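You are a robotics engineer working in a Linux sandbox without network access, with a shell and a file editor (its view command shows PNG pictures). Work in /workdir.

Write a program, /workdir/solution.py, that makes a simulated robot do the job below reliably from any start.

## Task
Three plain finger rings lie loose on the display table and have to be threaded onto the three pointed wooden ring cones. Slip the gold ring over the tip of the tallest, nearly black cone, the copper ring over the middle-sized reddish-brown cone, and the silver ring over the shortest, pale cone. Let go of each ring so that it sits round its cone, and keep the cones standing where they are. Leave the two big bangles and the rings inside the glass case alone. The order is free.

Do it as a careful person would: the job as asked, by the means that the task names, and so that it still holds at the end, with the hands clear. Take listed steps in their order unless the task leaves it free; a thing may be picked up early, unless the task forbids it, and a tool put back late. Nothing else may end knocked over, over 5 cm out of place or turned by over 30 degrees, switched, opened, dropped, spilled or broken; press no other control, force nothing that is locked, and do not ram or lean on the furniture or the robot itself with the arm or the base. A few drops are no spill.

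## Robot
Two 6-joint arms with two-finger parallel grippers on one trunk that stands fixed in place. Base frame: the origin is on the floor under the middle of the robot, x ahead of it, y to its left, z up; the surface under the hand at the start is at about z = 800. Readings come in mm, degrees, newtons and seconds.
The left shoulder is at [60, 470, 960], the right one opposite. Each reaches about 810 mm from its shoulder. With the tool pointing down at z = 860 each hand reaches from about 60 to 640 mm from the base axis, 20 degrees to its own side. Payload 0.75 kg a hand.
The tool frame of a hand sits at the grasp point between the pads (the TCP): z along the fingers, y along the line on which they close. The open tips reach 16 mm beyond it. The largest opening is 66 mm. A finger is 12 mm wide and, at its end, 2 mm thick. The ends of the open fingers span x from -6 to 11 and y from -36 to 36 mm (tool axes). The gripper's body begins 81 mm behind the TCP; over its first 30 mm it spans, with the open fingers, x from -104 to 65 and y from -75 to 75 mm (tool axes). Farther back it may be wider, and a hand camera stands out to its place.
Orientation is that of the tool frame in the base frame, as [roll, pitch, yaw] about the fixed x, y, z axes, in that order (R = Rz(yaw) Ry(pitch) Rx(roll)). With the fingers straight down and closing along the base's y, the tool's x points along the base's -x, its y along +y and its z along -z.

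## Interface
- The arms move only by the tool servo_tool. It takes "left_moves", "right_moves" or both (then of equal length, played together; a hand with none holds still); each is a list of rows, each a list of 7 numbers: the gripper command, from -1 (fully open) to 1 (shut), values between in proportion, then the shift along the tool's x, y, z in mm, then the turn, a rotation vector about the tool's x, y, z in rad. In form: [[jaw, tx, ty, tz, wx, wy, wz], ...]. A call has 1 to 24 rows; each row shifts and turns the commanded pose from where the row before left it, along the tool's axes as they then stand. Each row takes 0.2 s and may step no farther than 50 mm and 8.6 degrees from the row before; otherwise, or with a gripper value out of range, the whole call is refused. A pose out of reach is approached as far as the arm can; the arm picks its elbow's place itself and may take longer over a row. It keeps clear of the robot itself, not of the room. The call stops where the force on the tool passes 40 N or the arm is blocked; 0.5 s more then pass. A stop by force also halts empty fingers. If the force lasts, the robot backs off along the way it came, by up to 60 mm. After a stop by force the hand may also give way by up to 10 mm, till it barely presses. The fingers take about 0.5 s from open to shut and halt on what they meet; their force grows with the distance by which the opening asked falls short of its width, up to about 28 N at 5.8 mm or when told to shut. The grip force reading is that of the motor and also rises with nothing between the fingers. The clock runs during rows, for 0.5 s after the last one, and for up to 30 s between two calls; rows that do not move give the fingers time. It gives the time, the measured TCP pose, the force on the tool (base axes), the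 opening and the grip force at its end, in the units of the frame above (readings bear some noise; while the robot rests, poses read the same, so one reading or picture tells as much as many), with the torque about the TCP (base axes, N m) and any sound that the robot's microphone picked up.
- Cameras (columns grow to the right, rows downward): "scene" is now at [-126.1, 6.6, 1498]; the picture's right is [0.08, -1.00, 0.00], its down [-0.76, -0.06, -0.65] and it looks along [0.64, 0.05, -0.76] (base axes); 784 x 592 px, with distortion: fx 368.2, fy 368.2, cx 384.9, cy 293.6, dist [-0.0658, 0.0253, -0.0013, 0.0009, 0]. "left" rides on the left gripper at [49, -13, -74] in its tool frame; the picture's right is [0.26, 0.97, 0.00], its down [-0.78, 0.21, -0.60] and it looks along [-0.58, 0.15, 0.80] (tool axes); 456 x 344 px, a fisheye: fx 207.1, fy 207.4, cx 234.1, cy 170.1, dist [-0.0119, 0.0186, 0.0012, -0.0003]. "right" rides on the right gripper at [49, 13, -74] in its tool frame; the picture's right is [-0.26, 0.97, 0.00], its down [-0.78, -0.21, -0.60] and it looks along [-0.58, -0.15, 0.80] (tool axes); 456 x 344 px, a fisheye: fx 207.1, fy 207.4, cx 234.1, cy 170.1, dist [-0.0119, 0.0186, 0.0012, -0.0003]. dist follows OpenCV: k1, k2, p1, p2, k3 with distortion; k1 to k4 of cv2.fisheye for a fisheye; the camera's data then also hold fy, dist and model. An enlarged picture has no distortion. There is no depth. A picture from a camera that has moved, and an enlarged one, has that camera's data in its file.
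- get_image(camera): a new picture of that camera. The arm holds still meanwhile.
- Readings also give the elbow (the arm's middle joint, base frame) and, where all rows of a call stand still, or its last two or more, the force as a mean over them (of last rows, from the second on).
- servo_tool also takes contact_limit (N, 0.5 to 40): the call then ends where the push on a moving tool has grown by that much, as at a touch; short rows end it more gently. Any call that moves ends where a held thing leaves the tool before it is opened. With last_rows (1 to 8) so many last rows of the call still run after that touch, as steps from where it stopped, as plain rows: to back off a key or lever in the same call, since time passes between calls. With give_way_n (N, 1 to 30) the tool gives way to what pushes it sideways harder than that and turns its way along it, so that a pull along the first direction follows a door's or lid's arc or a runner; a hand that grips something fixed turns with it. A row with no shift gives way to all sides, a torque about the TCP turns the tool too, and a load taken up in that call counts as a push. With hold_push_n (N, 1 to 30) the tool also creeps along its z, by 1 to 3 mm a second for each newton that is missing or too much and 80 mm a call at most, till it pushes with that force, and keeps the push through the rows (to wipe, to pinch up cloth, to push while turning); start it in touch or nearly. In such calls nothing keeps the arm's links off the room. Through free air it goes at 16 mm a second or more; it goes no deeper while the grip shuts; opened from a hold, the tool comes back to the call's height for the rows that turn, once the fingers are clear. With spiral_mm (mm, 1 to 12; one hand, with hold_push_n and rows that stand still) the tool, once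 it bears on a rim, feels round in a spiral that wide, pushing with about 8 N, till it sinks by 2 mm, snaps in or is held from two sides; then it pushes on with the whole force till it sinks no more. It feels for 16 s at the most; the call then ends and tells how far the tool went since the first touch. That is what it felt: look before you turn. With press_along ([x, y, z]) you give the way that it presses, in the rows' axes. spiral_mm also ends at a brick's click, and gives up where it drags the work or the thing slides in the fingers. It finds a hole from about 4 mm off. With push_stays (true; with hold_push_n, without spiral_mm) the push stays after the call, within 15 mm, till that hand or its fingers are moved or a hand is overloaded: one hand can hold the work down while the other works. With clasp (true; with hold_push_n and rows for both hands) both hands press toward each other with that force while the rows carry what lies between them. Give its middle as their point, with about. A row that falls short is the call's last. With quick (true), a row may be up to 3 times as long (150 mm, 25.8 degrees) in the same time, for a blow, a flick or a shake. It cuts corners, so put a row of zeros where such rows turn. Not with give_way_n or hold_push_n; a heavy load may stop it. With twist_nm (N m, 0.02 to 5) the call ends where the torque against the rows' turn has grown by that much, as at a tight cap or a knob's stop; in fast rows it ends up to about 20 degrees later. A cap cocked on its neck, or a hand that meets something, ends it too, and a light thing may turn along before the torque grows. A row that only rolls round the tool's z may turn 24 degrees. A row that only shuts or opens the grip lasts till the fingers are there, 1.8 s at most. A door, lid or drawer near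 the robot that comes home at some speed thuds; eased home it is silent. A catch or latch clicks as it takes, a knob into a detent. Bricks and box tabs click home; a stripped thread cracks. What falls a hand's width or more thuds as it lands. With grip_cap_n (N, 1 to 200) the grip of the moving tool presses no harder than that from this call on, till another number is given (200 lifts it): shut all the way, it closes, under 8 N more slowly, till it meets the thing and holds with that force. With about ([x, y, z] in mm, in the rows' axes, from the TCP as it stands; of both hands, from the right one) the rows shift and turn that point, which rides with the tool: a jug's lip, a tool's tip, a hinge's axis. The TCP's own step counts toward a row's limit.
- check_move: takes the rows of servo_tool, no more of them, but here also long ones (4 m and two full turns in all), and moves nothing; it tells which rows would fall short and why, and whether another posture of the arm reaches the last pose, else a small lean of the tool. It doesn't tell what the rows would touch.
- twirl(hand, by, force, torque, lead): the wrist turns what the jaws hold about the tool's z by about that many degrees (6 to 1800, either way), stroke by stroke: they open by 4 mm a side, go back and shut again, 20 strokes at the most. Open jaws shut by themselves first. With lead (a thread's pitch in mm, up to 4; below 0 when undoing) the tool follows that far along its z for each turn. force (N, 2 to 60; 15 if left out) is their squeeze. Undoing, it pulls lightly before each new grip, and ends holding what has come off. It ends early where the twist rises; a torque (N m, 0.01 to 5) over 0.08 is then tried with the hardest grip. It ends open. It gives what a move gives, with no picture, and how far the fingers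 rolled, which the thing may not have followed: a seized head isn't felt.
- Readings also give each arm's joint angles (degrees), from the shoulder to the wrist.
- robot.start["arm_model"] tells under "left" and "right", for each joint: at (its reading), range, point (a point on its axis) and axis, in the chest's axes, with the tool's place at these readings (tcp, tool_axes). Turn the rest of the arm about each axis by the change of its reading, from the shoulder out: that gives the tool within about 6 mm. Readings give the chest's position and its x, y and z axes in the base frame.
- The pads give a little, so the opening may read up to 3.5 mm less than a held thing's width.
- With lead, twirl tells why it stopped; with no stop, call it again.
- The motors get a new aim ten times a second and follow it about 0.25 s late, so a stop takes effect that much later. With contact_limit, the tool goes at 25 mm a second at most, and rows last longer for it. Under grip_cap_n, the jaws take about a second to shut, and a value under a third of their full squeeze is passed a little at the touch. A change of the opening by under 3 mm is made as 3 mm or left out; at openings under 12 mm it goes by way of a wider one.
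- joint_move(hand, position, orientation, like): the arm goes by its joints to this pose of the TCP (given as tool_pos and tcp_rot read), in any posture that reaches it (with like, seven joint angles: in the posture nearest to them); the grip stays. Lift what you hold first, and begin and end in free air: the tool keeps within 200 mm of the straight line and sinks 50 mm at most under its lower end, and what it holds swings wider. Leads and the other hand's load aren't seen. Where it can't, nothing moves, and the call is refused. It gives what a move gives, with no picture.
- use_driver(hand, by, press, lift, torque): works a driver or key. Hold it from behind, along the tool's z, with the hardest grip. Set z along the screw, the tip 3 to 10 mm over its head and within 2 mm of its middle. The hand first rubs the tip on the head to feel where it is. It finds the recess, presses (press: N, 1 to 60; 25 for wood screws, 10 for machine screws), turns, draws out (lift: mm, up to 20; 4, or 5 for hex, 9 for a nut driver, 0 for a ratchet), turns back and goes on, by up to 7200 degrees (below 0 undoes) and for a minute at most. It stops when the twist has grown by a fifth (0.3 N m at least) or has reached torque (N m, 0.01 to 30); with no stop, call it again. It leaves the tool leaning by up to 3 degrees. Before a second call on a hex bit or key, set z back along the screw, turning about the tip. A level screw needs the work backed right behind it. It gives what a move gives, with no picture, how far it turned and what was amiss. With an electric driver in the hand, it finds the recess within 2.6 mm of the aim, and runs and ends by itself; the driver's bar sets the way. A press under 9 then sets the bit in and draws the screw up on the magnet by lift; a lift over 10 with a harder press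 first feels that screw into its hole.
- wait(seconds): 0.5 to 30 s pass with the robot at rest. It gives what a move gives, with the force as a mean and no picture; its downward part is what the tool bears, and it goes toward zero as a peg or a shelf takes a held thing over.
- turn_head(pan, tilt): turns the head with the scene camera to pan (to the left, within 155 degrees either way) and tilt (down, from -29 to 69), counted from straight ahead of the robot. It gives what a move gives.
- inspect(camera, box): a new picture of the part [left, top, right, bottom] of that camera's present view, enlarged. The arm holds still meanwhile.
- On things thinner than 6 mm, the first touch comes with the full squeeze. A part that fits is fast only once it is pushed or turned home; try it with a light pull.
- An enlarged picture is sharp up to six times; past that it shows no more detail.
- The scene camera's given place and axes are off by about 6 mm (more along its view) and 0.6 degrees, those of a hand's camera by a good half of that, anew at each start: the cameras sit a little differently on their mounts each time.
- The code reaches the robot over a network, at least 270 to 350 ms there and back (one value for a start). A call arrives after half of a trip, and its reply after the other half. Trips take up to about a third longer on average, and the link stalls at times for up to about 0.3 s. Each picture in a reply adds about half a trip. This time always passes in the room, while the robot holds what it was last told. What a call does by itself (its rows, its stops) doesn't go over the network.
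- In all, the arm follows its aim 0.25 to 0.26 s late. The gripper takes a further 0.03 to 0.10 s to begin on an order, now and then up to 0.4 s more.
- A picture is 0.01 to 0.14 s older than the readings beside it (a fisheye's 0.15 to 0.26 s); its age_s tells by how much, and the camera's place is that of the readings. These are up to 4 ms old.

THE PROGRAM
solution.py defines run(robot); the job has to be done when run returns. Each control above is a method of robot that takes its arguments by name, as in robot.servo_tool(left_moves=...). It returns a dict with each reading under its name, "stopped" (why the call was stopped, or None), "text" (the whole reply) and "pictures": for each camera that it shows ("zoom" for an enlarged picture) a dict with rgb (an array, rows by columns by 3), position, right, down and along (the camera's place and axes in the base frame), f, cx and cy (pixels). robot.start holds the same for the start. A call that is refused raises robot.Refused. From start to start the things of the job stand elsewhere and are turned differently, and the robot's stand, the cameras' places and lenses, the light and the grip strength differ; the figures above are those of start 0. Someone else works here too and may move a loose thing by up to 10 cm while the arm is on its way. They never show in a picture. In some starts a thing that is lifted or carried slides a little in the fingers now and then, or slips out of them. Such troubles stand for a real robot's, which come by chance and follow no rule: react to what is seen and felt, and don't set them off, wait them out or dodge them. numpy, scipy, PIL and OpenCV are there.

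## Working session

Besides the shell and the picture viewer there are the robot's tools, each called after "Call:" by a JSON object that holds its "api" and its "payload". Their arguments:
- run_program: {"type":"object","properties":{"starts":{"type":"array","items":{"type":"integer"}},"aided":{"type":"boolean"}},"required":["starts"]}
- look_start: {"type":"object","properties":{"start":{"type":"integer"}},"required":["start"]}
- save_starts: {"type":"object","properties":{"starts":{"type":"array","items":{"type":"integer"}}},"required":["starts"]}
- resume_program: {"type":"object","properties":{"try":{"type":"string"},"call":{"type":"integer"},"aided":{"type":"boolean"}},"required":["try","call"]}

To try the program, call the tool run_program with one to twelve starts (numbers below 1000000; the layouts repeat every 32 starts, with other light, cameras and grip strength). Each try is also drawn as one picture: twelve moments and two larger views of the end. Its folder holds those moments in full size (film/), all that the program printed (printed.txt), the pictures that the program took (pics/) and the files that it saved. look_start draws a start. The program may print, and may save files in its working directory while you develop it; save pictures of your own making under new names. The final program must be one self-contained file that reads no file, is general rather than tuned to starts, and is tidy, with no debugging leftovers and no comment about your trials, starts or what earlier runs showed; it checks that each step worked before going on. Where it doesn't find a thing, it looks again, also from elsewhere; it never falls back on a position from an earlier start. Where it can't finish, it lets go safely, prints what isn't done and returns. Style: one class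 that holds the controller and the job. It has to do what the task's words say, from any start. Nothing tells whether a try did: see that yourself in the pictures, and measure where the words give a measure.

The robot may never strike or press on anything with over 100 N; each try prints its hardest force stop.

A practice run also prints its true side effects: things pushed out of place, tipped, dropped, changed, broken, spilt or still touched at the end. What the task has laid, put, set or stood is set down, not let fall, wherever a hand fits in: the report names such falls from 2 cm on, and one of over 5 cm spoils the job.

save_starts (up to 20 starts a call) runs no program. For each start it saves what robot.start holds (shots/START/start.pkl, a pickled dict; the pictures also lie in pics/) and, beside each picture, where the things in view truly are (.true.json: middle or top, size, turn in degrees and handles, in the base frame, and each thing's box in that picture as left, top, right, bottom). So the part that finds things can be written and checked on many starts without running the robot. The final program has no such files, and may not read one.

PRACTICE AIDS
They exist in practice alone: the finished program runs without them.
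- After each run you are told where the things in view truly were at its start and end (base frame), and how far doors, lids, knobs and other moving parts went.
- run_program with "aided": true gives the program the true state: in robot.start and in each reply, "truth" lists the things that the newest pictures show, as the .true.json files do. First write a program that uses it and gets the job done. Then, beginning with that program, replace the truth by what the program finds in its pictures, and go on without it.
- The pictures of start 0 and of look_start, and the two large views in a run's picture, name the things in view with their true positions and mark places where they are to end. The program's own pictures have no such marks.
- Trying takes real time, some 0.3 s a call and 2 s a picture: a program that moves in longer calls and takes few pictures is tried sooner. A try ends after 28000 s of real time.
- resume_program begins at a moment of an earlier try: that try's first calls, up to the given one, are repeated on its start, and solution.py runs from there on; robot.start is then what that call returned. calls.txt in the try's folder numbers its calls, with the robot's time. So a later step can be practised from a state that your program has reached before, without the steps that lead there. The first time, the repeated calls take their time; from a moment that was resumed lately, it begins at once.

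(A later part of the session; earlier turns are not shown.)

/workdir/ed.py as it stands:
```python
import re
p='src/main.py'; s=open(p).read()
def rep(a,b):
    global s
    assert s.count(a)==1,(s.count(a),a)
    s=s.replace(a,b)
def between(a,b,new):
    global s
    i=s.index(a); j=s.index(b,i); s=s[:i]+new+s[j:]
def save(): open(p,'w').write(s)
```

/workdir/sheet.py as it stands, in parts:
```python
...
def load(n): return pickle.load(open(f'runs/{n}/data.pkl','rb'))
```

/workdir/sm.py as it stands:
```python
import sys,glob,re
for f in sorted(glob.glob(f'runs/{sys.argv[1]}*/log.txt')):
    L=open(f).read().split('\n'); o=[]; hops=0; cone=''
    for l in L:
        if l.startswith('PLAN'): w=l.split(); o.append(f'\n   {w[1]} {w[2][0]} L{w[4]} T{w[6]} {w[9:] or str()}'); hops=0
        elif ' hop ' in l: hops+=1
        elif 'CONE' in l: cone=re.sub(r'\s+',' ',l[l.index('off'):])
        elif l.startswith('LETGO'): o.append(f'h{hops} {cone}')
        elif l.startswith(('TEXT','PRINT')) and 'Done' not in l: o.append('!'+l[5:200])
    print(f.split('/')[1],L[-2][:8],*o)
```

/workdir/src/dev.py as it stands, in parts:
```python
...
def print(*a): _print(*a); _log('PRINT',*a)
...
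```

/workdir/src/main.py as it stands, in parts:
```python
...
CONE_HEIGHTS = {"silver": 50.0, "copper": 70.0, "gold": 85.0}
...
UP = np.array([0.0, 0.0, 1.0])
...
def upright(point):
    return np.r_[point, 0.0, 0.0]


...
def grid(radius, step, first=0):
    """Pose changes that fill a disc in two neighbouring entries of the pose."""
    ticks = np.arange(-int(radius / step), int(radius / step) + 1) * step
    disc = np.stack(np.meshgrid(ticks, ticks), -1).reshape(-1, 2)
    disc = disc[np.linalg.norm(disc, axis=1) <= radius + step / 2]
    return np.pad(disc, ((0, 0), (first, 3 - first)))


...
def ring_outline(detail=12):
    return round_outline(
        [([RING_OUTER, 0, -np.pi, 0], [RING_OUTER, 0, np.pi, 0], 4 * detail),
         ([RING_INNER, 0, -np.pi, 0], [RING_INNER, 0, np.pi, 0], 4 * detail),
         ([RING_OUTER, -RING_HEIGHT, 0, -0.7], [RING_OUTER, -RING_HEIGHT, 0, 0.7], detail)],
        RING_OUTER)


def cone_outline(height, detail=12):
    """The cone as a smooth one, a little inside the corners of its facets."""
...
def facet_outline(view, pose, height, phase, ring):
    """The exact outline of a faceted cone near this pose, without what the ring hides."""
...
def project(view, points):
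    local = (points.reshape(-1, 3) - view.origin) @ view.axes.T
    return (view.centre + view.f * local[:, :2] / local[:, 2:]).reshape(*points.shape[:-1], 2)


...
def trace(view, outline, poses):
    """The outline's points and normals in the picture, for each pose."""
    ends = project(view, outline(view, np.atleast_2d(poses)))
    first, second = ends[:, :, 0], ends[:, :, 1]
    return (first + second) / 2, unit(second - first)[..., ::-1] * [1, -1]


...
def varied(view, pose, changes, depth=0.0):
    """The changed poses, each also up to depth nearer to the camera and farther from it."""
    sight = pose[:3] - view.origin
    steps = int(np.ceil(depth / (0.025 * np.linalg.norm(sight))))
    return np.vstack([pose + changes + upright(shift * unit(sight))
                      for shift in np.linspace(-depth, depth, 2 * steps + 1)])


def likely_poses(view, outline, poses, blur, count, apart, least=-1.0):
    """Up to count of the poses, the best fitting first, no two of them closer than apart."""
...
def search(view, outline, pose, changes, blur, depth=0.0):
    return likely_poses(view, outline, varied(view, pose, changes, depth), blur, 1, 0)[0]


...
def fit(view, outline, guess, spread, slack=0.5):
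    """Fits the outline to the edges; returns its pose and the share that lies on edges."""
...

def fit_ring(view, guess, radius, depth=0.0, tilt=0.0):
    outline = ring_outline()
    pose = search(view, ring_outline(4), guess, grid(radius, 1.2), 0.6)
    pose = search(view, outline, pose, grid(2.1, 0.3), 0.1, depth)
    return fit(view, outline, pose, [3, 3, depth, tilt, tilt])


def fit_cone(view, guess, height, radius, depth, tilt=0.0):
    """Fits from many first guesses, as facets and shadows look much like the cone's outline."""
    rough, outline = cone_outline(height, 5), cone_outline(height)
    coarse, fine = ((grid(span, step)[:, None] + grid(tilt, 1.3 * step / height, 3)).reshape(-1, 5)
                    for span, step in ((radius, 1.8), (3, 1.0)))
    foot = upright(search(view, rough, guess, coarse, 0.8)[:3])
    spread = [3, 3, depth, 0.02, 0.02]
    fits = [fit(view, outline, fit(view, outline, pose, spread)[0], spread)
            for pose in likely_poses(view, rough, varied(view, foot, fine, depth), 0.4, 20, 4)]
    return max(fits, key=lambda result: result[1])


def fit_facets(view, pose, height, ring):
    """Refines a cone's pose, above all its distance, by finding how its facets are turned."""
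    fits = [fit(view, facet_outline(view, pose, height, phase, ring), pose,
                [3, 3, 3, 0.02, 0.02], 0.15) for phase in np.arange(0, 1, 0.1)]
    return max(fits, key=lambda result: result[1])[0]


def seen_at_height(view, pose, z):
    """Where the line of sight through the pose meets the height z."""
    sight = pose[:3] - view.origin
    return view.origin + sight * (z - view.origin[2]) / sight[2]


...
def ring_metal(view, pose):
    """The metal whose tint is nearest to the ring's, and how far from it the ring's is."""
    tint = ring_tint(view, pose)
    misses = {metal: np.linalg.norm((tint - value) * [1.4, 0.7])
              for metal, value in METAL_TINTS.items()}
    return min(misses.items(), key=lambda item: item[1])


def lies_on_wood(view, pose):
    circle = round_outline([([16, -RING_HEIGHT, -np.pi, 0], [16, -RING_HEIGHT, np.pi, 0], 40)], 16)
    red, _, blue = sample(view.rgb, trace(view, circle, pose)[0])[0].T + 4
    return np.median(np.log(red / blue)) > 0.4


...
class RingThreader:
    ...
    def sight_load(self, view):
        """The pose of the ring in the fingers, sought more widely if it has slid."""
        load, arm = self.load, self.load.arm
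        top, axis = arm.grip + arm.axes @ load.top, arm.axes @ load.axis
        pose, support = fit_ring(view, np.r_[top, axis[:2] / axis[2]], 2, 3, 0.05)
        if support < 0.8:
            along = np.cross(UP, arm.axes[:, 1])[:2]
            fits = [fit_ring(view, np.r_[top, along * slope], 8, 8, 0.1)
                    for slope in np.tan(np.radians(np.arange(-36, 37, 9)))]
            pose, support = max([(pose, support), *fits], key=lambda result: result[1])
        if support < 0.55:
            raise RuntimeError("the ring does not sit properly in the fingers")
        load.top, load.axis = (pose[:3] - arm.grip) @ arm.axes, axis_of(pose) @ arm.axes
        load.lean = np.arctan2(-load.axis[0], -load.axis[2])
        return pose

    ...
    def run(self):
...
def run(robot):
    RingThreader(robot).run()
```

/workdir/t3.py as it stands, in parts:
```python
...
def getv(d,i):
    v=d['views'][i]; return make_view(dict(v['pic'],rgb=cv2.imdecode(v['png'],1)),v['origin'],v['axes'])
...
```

```bash
cd /workdir; python sm.py 019 | cut -c1-250
```

```text
019_start13 cpu 70.6 
   silver r L0 T40  h3 off [-0.3 0.2 -0.3] held [ 0.3 -0.1 -3. ] [-0. 0.] 
   copper r L20 T0  ! Trouble: the ring is not where it was seen. 
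   gold l L5 T20  h2 off [ 0.2 -0.3 0.4] held [ 1. 0.2 -3.4] [ 0.3 -0.1] 
   copper l L15 T-0  h3 off [-0.7 0.6 0.1] held [ 1.5 0.2 -2.5] [ 0.3 -0.3]
019_start14 cpu 70.7 
   silver r L15 T-20  h2 off [-0.7 0.4 -0.1] held [ 1.3 -0.1 -1.4] [ 0.1 -0.4] 
   copper l L0 T0  ! Trouble: the ring is not where it was seen. 
   gold l L0 T-0  h2 off [ 0.3 -0.7 -0.3] held [-0.1 0.2 -1.9] [ 0.1 -0.1] 
   copper l L5 T-20  h3 off [-0.8 -0.3 -0.1] held [ 1. 0.2 -0. ] [ 0.3 -0.4]
019_start15 cpu 55.5 
   silver r L0 T0  h2 off [-0.7 0.2 -0.3] held [ 0.9 -0.1 -2.8] [ 0. -0.1] 
   copper l L5 T-0  h2 off [-0.3 -0.1 0.2] held [ 0.2 0.1 -1.4] [0.1 1. ] 
   gold l L0 T-20  h2 off [-0.8 -0.4 -0.3] held [-0.1 0.1 -1.9] [0.4 0.1]
019_start16 cpu 78.3 
   copper r L20 T0  h3 off [ 0.3 -0.4 -0.3] held [ 1.8 -0.1 -1.8] [0.2 0.1] 
   gold l L15 T50  h4 off [0. 0.1 0.5] held [-0.1 0.1 -4.2] [ 0.4 -0.5] 
   silver r L0 T-40  h2 off [ 0.6 -0.4 -0.3] held [-0.8 -0.1 -3. ] [-0.1 0.1]
019_start17 cpu 57.7 
   silver r L0 T0  h4 off [-1.2 -0.1 -0.3] held [ 0.4 -0.1 -4.1] [0.1 0.1] 
   copper l L10 T10  h2 off [ 0.2 -0.9 -0.1] held [ 0.5 0.1 -1.5] [ 0.2 -0.5] 
   gold l L15 T0  h2 off [ 0.1 -0.3 0.7] held [ 1.5 0.1 -2.1] [-0.1 -0.3]
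019_start19 cpu 85.7 
   silver r L0 T40  ! Trouble: the ring is not where it was seen. 
   copper r L0 T0  h4 off [-0.4 -0.2 0. ] held [ 0.9 0. -4. ] [0.5 0.5] 
   gold l L0 T-10  !213.5 ['heard: thud', 'stopped in row 6 (left hand): the held thing left the tool; the commanded pose is now the measured one'] ! Trouble: the left arm was stopped: stopped in row 6 (left hand): the held thing left the tool; the c
   silver r L0 T0  h2 off [-0.3 0.2 -0.3] held [-0.8 -0. -2.7] [0.2 0.3] 
   gold l L0 T0  h8 off [-0.7 -0.3 -0.2] held [ -0.4 0.2 -12.3] [ 0.1 -0.3]
019_start20 cpu 55.3 
   silver r L0 T0  h2 off [ 0.5 -0.5 -0. ] held [-1. -0.1 -2.2] [-0.2 0. ] 
   copper l L10 T20  h3 off [0.6 0.6 0.1] held [-0.2 0.1 -2.9] [ 0.7 -0.4] 
   gold l L5 T-0  h2 off [ 0.1 -1. 0.2] held [ 0. 0.1 -1.6] [-0.8 1.2]
019_start21 cpu 81.3 
   silver r L0 T0  h2 off [ 0.3 0.7 -0.2] held [ 0.2 -0.1 -1.7] [-1. -1.6] 
   copper l L0 T50  ! Trouble: the ring is not where it was seen. 
   gold l L5 T-30  h5 off [ 0.3 0.1 -0.2] held [ 0.6 0.1 -3.6] [0.2 0. ] 
   copper l L10 T0  h2 off [ 0.2 -0. -0.1] held [ 0.7 0.2 -1.2] [-1.1 1.2]
019_start23 cpu 58.3 
   silver r L0 T0  h2 off [-0.5 0.7 -0.3] held [ 0.8 -0. -3.1] [0.1 0.1] 
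   copper r L10 T0  h3 off [-0.9 -0.6 -0.2] held [ 0.8 -0. -4.2] [0.3 0.4] 
   gold l L0 T0  h2 off [-0.3 -0.6 -0.1] held [-0.6 0.1 -3.3] [-0. -0.3]
019_start27 cpu 91.0 
   silver r L0 T-0  h2 off [ 0.2 0.7 -0.3] held [ 0.1 -0.1 -1.7] [-1.3 -1. ] 
   copper r L20 T0  h2 off [-0.4 -0.6 -0.3] held [ 2.7 0. -1.5] [0.3 0.8] 
   gold r L25 T0  ! Trouble: the hand does not get at the cone with this hold. h0 off [-0.4 -0.6 -0.3] held [ 2.7 0. -1.5] [0.3 0.8] 
   gold r L25 T0  h3 off [0.6 0.2 0.4] held [ 1.2 -0.1 -3.3] [-0.1 -0.1]
019_start28 cpu 77.7 
   silver r L0 T10  ! Trouble: the ring is not where it was seen. 
   copper l L15 T0  h2 off [ 0.2 -0.2 0.1] held [ 0.7 0.3 -1.8] [ 0.2 -0.2] 
   gold r L25 T20 ['RELAY'] h0 off [ 0.2 -0.2 0.1] held [ 0.7 0.3 -1.8] [ 0.2 -0.2] 
   silver r L0 T-40  h2 off [ 0.6 0.3 -0.3] held [ 0.1 -0.1 -2.7] [-0.1 0.1] 
   gold l L5 T0  h2 off [0.5 0.4 0.1] held [ 0.7 0.2 -1.9] [ 0.2 -0.2]
019_start50 cpu 70.9 
   silver r L0 T-20  h2 off [-0. 0.8 -0.3] held [-0.1 -0.1 -2. ] [0.1 0.1] 
   copper r L30 T50 ['RELAY'] h0 off [-0. 0.8 -0.3] held [-0.1 -0.1 -2. ] [0.1 0.1] 
   gold l L0 T0  h3 off [-1.1 -0.2 -0.3] held [-0.1 0.2 -2.3] [0.1 0.1] 
   copper l L5 T0  h2 off [-0.6 0.4 -0.3] held [-0.3 0.3 -1.6] [-0.2 0.2]
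```

View /workdir/runs/019_start19/film.png

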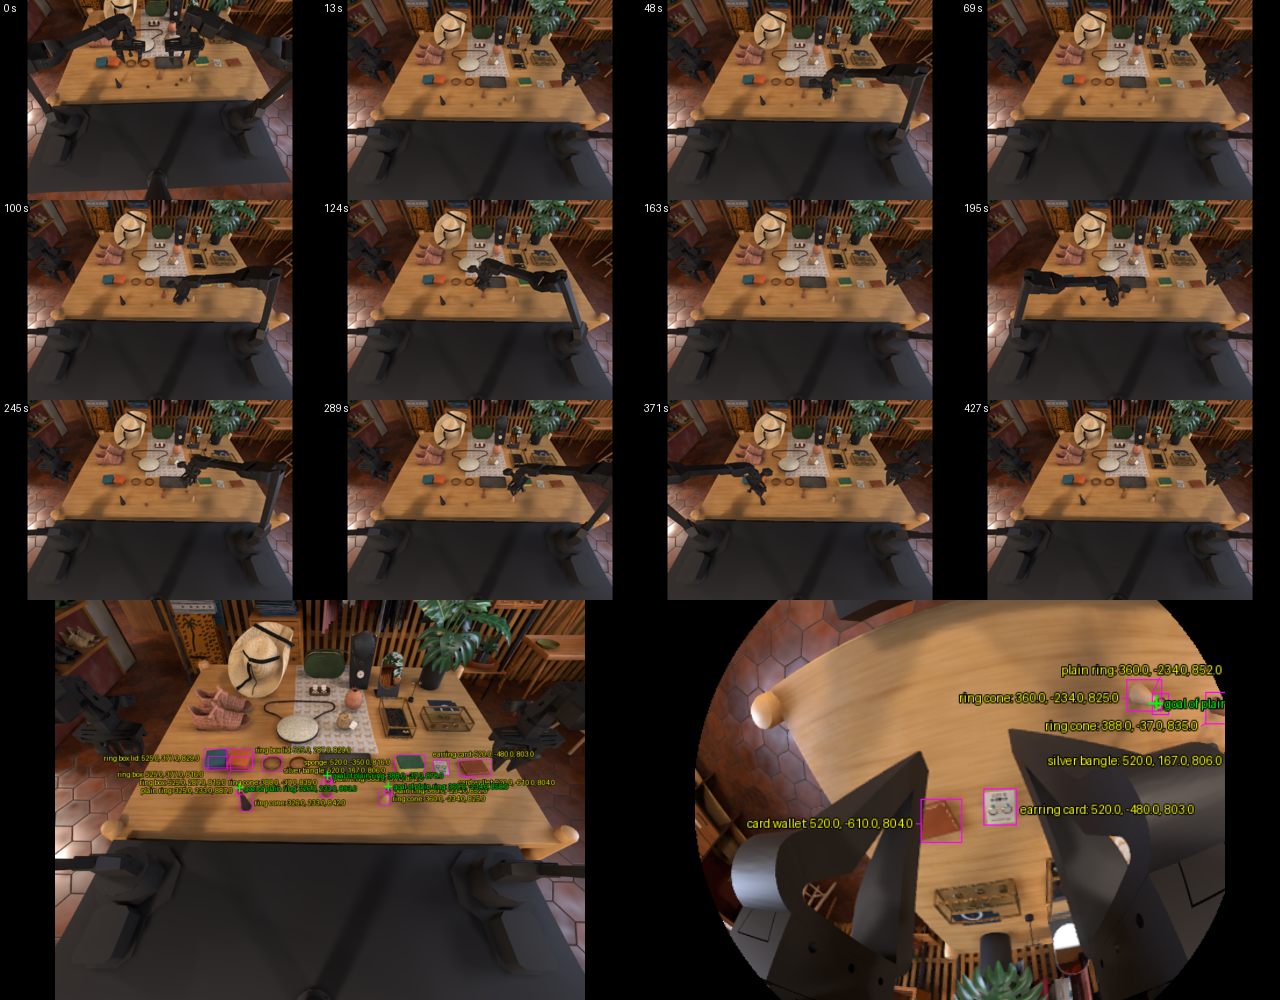

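```bash
cd /workdir && grep "SURVEY" runs/019_start16/log.txt | cut -c1-200; grep -A1 "survey fit_ring\|spot_rings fit_ring" runs/019_start16/log.txt | head -14; echo; grep -v "spot_\|ring_tint\|wears" runs/019_start19/log.txt | grep -B7 -A5 "thud" | cut -c1-200; grep "CONE\|hop" runs/019_start19/log.txt | tail -17 | cut -c1-130
```

```text
SURVEY [] Rc [ 399.9 -134. ] 0.67 Rg [267.8  74.8] 0.92 Cs [ 307.6 -299.2] 0.98 Cg [336.7 105. ] 1.00 Cc [416.    4.2] 0.98
SURVEY ['copper'] Rg [267.8  74.8] 0.93 Cs [ 307.6 -299.2] 0.96 Cg [336.7 105. ] 0.99 Cc [415.9   4.3] 0.98
SURVEY ['copper', 'gold'] Rs [ 352.5 -313.4] 0.60 Cs [ 307.6 -299.2] 0.99 Cg [337.1 104.9] 0.99 Cc [408.2   6.2] 0.99
SURVEY ['copper', 'gold', 'silver'] Cs [ 307.8 -299.3] 0.97 Cg [337.1 104.9] 1.00 Cc [415.9   4.3] 1.00
   fit 0 survey fit_ring [ 338.8 -308.   830.7] [ 0. -0.] 0.53
    ring_tint 0 [-0.04, -0.16]
   fit 0 survey fit_ring [ 554.5 -566.8  782.6] [ 0. -0.] 0.46
   fit 0 survey fit_ring [ 512.8 -506.9  827.2] [-0.  0.] 0.55
    ring_tint 0 [0.06, -0.02]
   fit 1 survey fit_ring [ 379.3 -128.8  831.5] [-0.  0.] 0.67
    ring_tint 1 [-0.42, -0.59]
   fit 1 survey fit_ring [ 338.1 -307.8  831.2] [ 0. -0.] 0.53
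    ring_tint 1 [-0.04, -0.14]
   fit 2 survey fit_ring [268.1  74.9 804.3] [0. 0.] 0.98
    ring_tint 2 [-0.17, -0.67]
   fit 2 survey fit_ring [ 378.5 -128.6  832.6] [-0.  0.] 0.70
    ring_tint 2 [-0.42, -0.57]
   fit 3 survey fit_ring [263.9  74.1 811.7] [0. 0.] 0.98

  198.7 glide straddle l [311.7  38.  800.4] err [ 0.1 -0.3  1.5] F [-1. -1.  6.] w 35.0
   fit 46 sight_ring fit_ring [311.8  38.1 804.3] [ 0.1 -0.2] 0.99
   ring-grip [ 0.3  0.1 -2.3]
  opening 0 19.4 12.7 [313.2  38.9 801.5]
  207.6 glide reach l [313.2  38.9 925. ] err [-0.6  0.3 -9.1] F [-1.  0. -9.] w 19.2
  210.2 glide reach l [313.2  38.9 925. ] err [-0.5  0.6 -0.9] F [-0.  2. -9.] w 19.2
   fit 47 thread fit_ring [312.5  40.1 924.1] [ 0.2 -0.5] 0.98
TEXT 213.5 ['heard: thud', 'stopped in row 6 (left hand): the held thing left the tool; the commanded pose is now the measured one']
PRINT Trouble: the left arm was stopped: stopped in row 6 (left hand): the held thing left the tool; the commanded pose is now the measured one.
  220.5 glide travel l [ 299.8  470.  1029.9] err [-2.8 -1.3  0.1] F [ 1. -2. -8.] w 0.0
   fit 48 survey fit_cone 50.0 [ 360.4 -241.2  773.6] [ 2.  -0.9] 0.63
   fit 49 survey fit_cone 50.0 [364.1 -37.9 813.7] [1.2 3.1] 0.65
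   fit 49 survey fit_cone 70.0 [378.5 -38.9 793.1] [ 0.3 -0.6] 0.97
   CONE 82 [324.1 229.7 799.8] [-0.  -0.1] 0.96 off [ 0.6 -1.4 12.9] held [-1.   0.1 -2.2] [-0.   0.3]
  371.2 hop thread l [323.3 230.2 891.2] err [-1.6  0.2 -0.4] F [ 7. -7.  3.] w 19.6
   CONE 83 [323.9 229.7 800.1] [0. 0.] 0.91 off [-1.6  0.1  3. ] held [-0.9  0.1 -2.3] [-0.   1.2]
  376.0 hop thread l [323.3 230.3 886.2] err [-0.6 -1.5  0.3] F [ 9. -9.  5.] w 19.6
   CONE 84 [324.2 229.7 800.1] [-0.  0.] 0.89 off [-0.9 -1.4 -0.3] held [-0.9  0.  -3.1] [-0.1  0.1]
  380.8 hop thread l [323.5 230.2 885.4] err [ 0.5 -1.8  0.8] F [ 8. -8.  6.] w 19.6
   CONE 85 [324.3 229.8 800. ] [-0. -0.] 0.87 off [ 0.4 -1.7 -0.3] held [-0.9  0.1 -3.5] [-0.1  0.1]
  386.1 hop thread l [323.6 230.1 884.9] err [-1.1 -1.  -0.2] F [ 6. -7.  4.] w 19.8
   CONE 86 [324.3 230.  800.6] [-0.1 -0.2] 0.92 off [-1.3 -0.6 -0.3] held [-0.6  0.  -5.5] [ 0.1 -0.1]
  390.8 hop thread l [323.9 229.7 883.5] err [-1.5 -0.6 -0.5] F [10. -8.  3.] w 19.8
   CONE 87 [324.4 229.9 800.3] [-0. -0.] 0.89 off [-1.7 -0.6 -0.3] held [-0.5  0.1 -7. ] [0.2 0.8]
  395.5 hop thread l [324.1 229.7 881.8] err [-1.9 -0.6 -0.3] F [10. -8.  3.] w 19.8
   CONE 88 [324.1 229.7 800.6] [-0.  0.] 0.96 off [-1.5 -0.3 -0.3] held [-0.5  0.  -8.7] [0.1 0.5]
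  400.1 hop thread l [323.7 229.5 880.3] err [-0.9 -1.2 -1. ] F [ 9. -9.  3.] w 19.8
   CONE 89 [324.2 229.7 800.3] [ 0.1 -0.1] 0.92 off [-1.4 -0.8 -0.3] held [ -0.4  -0.1 -10.7] [ 0.3 -0.1]
  404.9 hop thread l [324.2 229.1 878.1] err [-0.8 -0.8 -0.3] F [10. -7.  3.] w 18.8
   CONE 90 [324.5 229.7 800.2] [-0.1 -0.1] 0.92 off [-0.7 -0.3 -0.2] held [ -0.4   0.2 -12.3] [ 0.1 -0.3]
```

```bash
cd /workdir && cat > t12.py <<'E'
from t3 import *
import glob
d=load('019_start16'); ims=[]
for i,p in((1,[338.1,-307.8,831.2]),(1,[379.3,-128.8,831.5]),(2,[268.1,74.9,804.3])):
    v=getv(d,i); u=project(v,np.array([p]))[0].astype(int); im=cv2.imdecode(d['views'][i]['png'],1)[u[1]-40:u[1]+40,u[0]-40:u[0]+40]
    im=cv2.resize(im,None,fx=6,fy=6,interpolation=cv2.INTER_CUBIC)
    for q in trace(v,ring_outline(6),upright(np.array(p)))[0][0]: cv2.circle(im,tuple(((q-u+40.5)*6).astype(int)),1,(0,255,0),-1)
    ims.append(im)
cv2.imwrite('v/a.png',np.hstack(ims)[...,::-1])
A=[];B=[];E=[]
for r in glob.glob('runs/01[789]*'):
    m=load(r.split('/')[1])['moves']; h=[]
    for x in m:
        if x[0]=='hop':
            if h: A.append(h[-1]);B.append(x[3])
            if len(h)>1: E.append((np.mean(h,0),x[3]))
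            h.append(x[3])
        else: h=[]
A=np.array(A);B=np.array(B);E=np.array(E); print(len(A),(A*B).sum(0)/(A*A).sum(0),B.mean(0),B.std(0),(E[:,0]*E[:,1]).sum(0)/(E[:,0]**2).sum(0))
E
python t12.py
```

```text
132 [0.23 0.27 0.07] [-0.02 -0.11  0.52] [0.72 0.75 1.08] [0.44 0.49 0.16]
```

View /workdir/v/a.png

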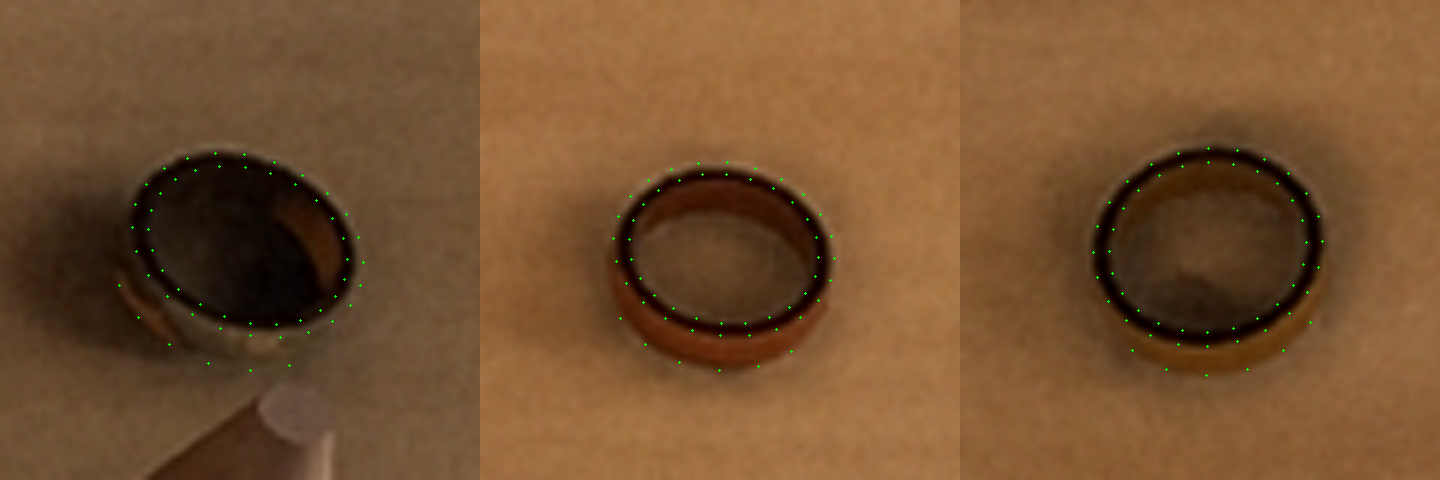

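```bash
cd /workdir && cat > e4.py <<'E'
from ed import *
between('def fit_ring(','def fit_cone(','''def best_fit(fits):
    return max(fits, key=lambda result: result[1])


def fit_ring(view, guess, radius, depth, tilt=0.0):
    """Fits from several first guesses, as the two edges of the thin rim are easily mixed up."""
    outline = ring_outline()
    near = varied(view, search(view, ring_outline(4), guess, grid(radius, 1.2), 0.6),
                  grid(2.1, 0.3), depth)
    return best_fit(fit(view, outline, pose, [3, 3, depth, tilt, tilt])
                    for pose in likely_poses(view, outline, near, 0.1, 6, 2.5))


''')
rep('''    fits = [fit(view, outline, fit(view, outline, pose, spread)[0], spread)
            for pose in likely_poses(view, rough, varied(view, foot, fine, depth), 0.4, 20, 4)]
    return max(fits, key=lambda result: result[1])
''','''    return best_fit(fit(view, outline, fit(view, outline, pose, spread)[0], spread)
                    for pose in likely_poses(view, rough, near, 0.4, 20, 4))
''')
rep('''    foot = upright(search(view, rough, guess, coarse, 0.8)[:3])
''','''    near = varied(view, upright(search(view, rough, guess, coarse, 0.8)[:3]), fine, depth)
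''')
rep('''    fits = [fit(view, facet_outline(view, pose, height, phase, ring), pose,
                [3, 3, 3, 0.02, 0.02], 0.15) for phase in np.arange(0, 1, 0.1)]
    return max(fits, key=lambda result: result[1])[0]
''','''    return best_fit(fit(view, facet_outline(view, pose, height, phase, ring), pose,
                        [3, 3, 3, 0.02, 0.02], 0.15) for phase in np.arange(0, 1, 0.1))[0]
''')
rep("max([(pose, support), *fits], key=lambda result: result[1])","best_fit([(pose, support), *fits])")
save()
E
python e4.py; cat > t13.py <<'E'
from t3 import *
import glob,main
from multiprocessing import Pool
cv2.setNumThreads(1)
def job(run):
    d=load(run); R=[]; C=[]
    for i,y in enumerate((-440,-220,0,220,440)):
        view=getv(d,i); places=upright(np.array([390,y,800.]))+grid(215,2)
        for g in likely_poses(view, ring_outline(3), places+upright(UP*5), 1.0, 6, 18, 0.35):
            p,s=fit_ring(view,g,2,35); m,miss=ring_metal(view,p); R.append((s-miss,s,m,p[2],seen_at_height(view,p,805),lies_on_wood(view,p)))
        for place in likely_poses(view, cone_outline(68,3), places, 1.0, 5, 18, 0.35):
            f={m:fit_cone(view,place,h,10,35) for m,h in CONE_HEIGHTS.items()}; o=sorted(f,key=lambda m:-f[m][1]); C.append((f[o[0]][1],f[o[1]][1],o[0],f[o[0]][0][2],seen_at_height(view,f[o[0]][0],800),True))
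    out=''
    for L in(R,C):
        L.sort(key=lambda r:-r[0]); K=[]
        for r in L:
            if r[5] and all(np.linalg.norm(r[4]-k[4])>15 for k in K): K.append(r)
        out+=' '.join('%s %.2f(%.2f) %+3.0f'%(r[2][0],r[0],r[1],r[3]-r[4][2]) for r in K[:3])+(' / %.2f'%K[3][0] if len(K)>3 else '')+' | '
    S=[]
    for i,v in enumerate(d['views']):
        if v['by'][0]=='sight_ring':
            c=v['calls'][0][1]; old=max(f['sup'] for f in d['fits'] if f['view']==i)
            if old<.8: S.append('%.2f>%.2f'%(old,fit_ring(getv(d,i),*c)[1]))
    return run[4:]+' '+out+' '.join(S)
with Pool(2) as P:
    for l in P.map(job,[r.split('/')[1] for r in sorted(glob.glob('runs/%s*'%sys.argv[1]))]): print(l)
E
time OMP_NUM_THREADS=1 OPENBLAS_NUM_THREADS=1 python t13.py '01[789]'
```

```text
start18 g 0.95(0.96) -24 s 0.87(0.90) -14 c 0.80(0.90) -25 / 0.39 | g 1.00(0.78)  -3 c 0.99(0.64)  -1 s 0.97(0.51)  -0 / 0.47 | 0.56>0.65
start2 g 0.95(0.99) -24 c 0.89(0.92) -10 s 0.88(0.89) -11 / 0.40 | c 1.00(0.64)  +9 g 0.99(0.76)  -5 s 0.95(0.50)  +9 / 0.37 | 
start22 s 0.90(0.93) -28 g 0.77(0.88) -27 c 0.72(0.82) -26 / 0.44 | c 1.00(0.67) -19 g 1.00(0.77) -25 s 0.97(0.55) -15 / 0.66 | 0.01>0.03 0.64>0.97 0.11>0.13 0.13>0.15 0.27>0.35 0.17>0.19 0.28>0.33 0.40>0.40 0.13>0.24
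start24 c 0.94(1.00) -10 g 0.92(1.00)  +2 s 0.88(0.92) -11 / 0.37 | c 1.00(0.64) +17 g 0.98(0.71) +12 s 0.85(0.52) +16 | 0.06>0.08 0.72>0.69
start5 g 0.84(0.88) -12 s 0.76(0.80) -11 c 0.75(0.85) -12 / 0.48 | g 1.00(0.81)  +1 c 0.98(0.66)  +7 s 0.95(0.46)  +9 / 0.58 | 0.02>0.07
start9 g 0.88(0.99) -12 s 0.85(0.88) -11 c 0.81(0.96) -12 / 0.33 | g 1.00(0.49)  +2 s 0.99(0.51)  -4 c 0.97(0.67)  +2 / 0.49 | 
start10 g 0.91(0.95) -25 c 0.75(0.81) -11 s 0.64(0.66)  -1 / 0.47 | c 0.99(0.68)  +7 g 0.99(0.70)  +2 s 0.97(0.46)  +7 / 0.39 | 0.03>0.09
start11 g 0.90(0.95) -24 c 0.78(0.89) -26 s 0.74(0.75) -26 / 0.42 | g 1.00(0.75)  -7 c 0.99(0.67)  -1 s 0.98(0.38) -13 / 0.43 | 0.04>0.07
start12 g 0.99(1.00) -15 c 0.92(0.95) -24 s 0.85(0.86)  -2 / 0.42 | s 1.00(0.56)  -2 g 1.00(0.79) -10 c 0.99(0.65) -14 / 0.44 | 0.63>0.93
start18 g 0.96(0.96) -13 s 0.88(0.92) -27 c 0.78(0.87) -25 / 0.38 | g 1.00(0.78)  -3 c 0.99(0.65)  -1 s 0.97(0.48)  +2 / 0.47 | 0.80>0.86 0.59>0.69
start22 s 0.87(0.91) -28 g 0.79(0.88) -29 c 0.74(0.83) -26 / 0.45 | g 1.00(0.79) -18 c 0.99(0.65) -20 s 0.97(0.52) -14 / 0.71 | 
start6 g 0.95(1.00)  -8 s 0.73(0.74) -11 c 0.68(0.83) -11 / 0.42 | c 1.00(0.68) +11 g 1.00(0.73)  +8 s 0.95(0.62)  +6 / 0.46 | 0.06>0.05
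start7 g 0.92(0.95) -11 s 0.92(0.94)  +2 c 0.91(0.97)  +3 / 0.40 | g 1.00(0.75) +12 c 0.99(0.67) +20 s 0.95(0.61) +17 / 0.52 | 0.04>0.05
start8 g 0.98(0.99)  -2 s 0.88(0.90)  -1 c 0.68(0.84) -11 / 0.40 | g 0.99(0.75)  +4 c 0.99(0.65)  +5 s 0.99(0.49) +13 / 0.46 | 
start13 g 0.91(0.94) -25 c 0.80(0.84)  -3 s 0.65(0.67) -26 / 0.50 | g 1.00(0.79) -10 c 0.99(0.67)  +6 s 0.96(0.37)  +2 / 0.64 | 0.02>0.04
start14 c 0.97(0.97) -13 g 0.96(0.99) -24 s 0.93(0.97) -25 / 0.41 | g 1.00(0.73)  -0 c 0.98(0.71)  +4 s 0.93(0.60)  +1 / 0.61 | 0.04>0.04
start15 g 1.00(1.00) -27 c 0.94(0.97) -26 s 0.85(0.89) -24 / 0.37 | g 0.98(0.73) -18 c 0.98(0.65) -15 s 0.97(0.46) -11 / 0.59 | 0.62>0.94
start16 g 0.94(1.00)  -1 c 0.90(0.95) -12 s 0.71(0.76) -10 / 0.45 | g 1.00(0.77)  +5 s 0.98(0.54)  +9 c 0.98(0.65) +13 / 0.57 | 
start17 g 0.93(0.97) -23 s 0.85(0.86)  -1 c 0.84(0.88) -12 / 0.46 | g 1.00(0.77)  -3 c 0.99(0.64)  -0 s 0.96(0.45)  +4 / 0.55 | 
start19 g 0.97(1.00) -15 s 0.94(0.95) -26 c 0.92(0.97) -26 / 0.37 | c 0.99(0.69)  -7 g 0.99(0.74)  -8 s 0.97(0.62) -28 / 0.54 | 0.30>0.30
start20 g 0.98(0.98) -13 c 0.95(0.99) -25 s 0.85(0.86)  -2 / 0.42 | g 1.00(0.46) -16 c 1.00(0.66)  -3 s 0.94(0.53)  -6 / 0.33 | 0.64>0.89
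start21 g 0.96(0.99) -23 s 0.79(0.82) -27 c 0.79(0.86)  -3 / 0.40 | g 0.99(0.73)  +2 c 0.97(0.60)  +4 s 0.95(0.41)  +1 / 0.65 | 0.03>0.06
start23 g 0.93(0.99) -20 c 0.86(0.91) -24 s 0.85(0.86) -12 / 0.51 | g 1.00(0.76)  -5 c 0.99(0.69)  +0 s 0.97(0.61)  +1 / 0.70 | 
start27 g 0.80(0.82) -13 c 0.76(0.81) -13 s 0.68(0.69) -25 / 0.48 | g 1.00(0.79)  -9 c 0.98(0.66)  -1 s 0.96(0.42)  +2 / 0.52 | 
start28 g 0.95(0.97) -12 c 0.91(0.94) -12 s 0.88(0.92) -10 / 0.43 | g 1.00(0.78)  -4 c 1.00(0.65)  -1 s 0.97(0.50)  +1 / 0.63 | 0.03>0.04
start50 g 0.98(1.00) -13 s 0.92(0.94) -25 c 0.82(0.92) -25 / 0.46 | g 1.00(0.81)  -4 c 0.99(0.66)  -2 s 0.96(0.56)  -5 / 0.56 | 
real	2m28.101s
user	4m25.661s
sys	0m2.239s
```

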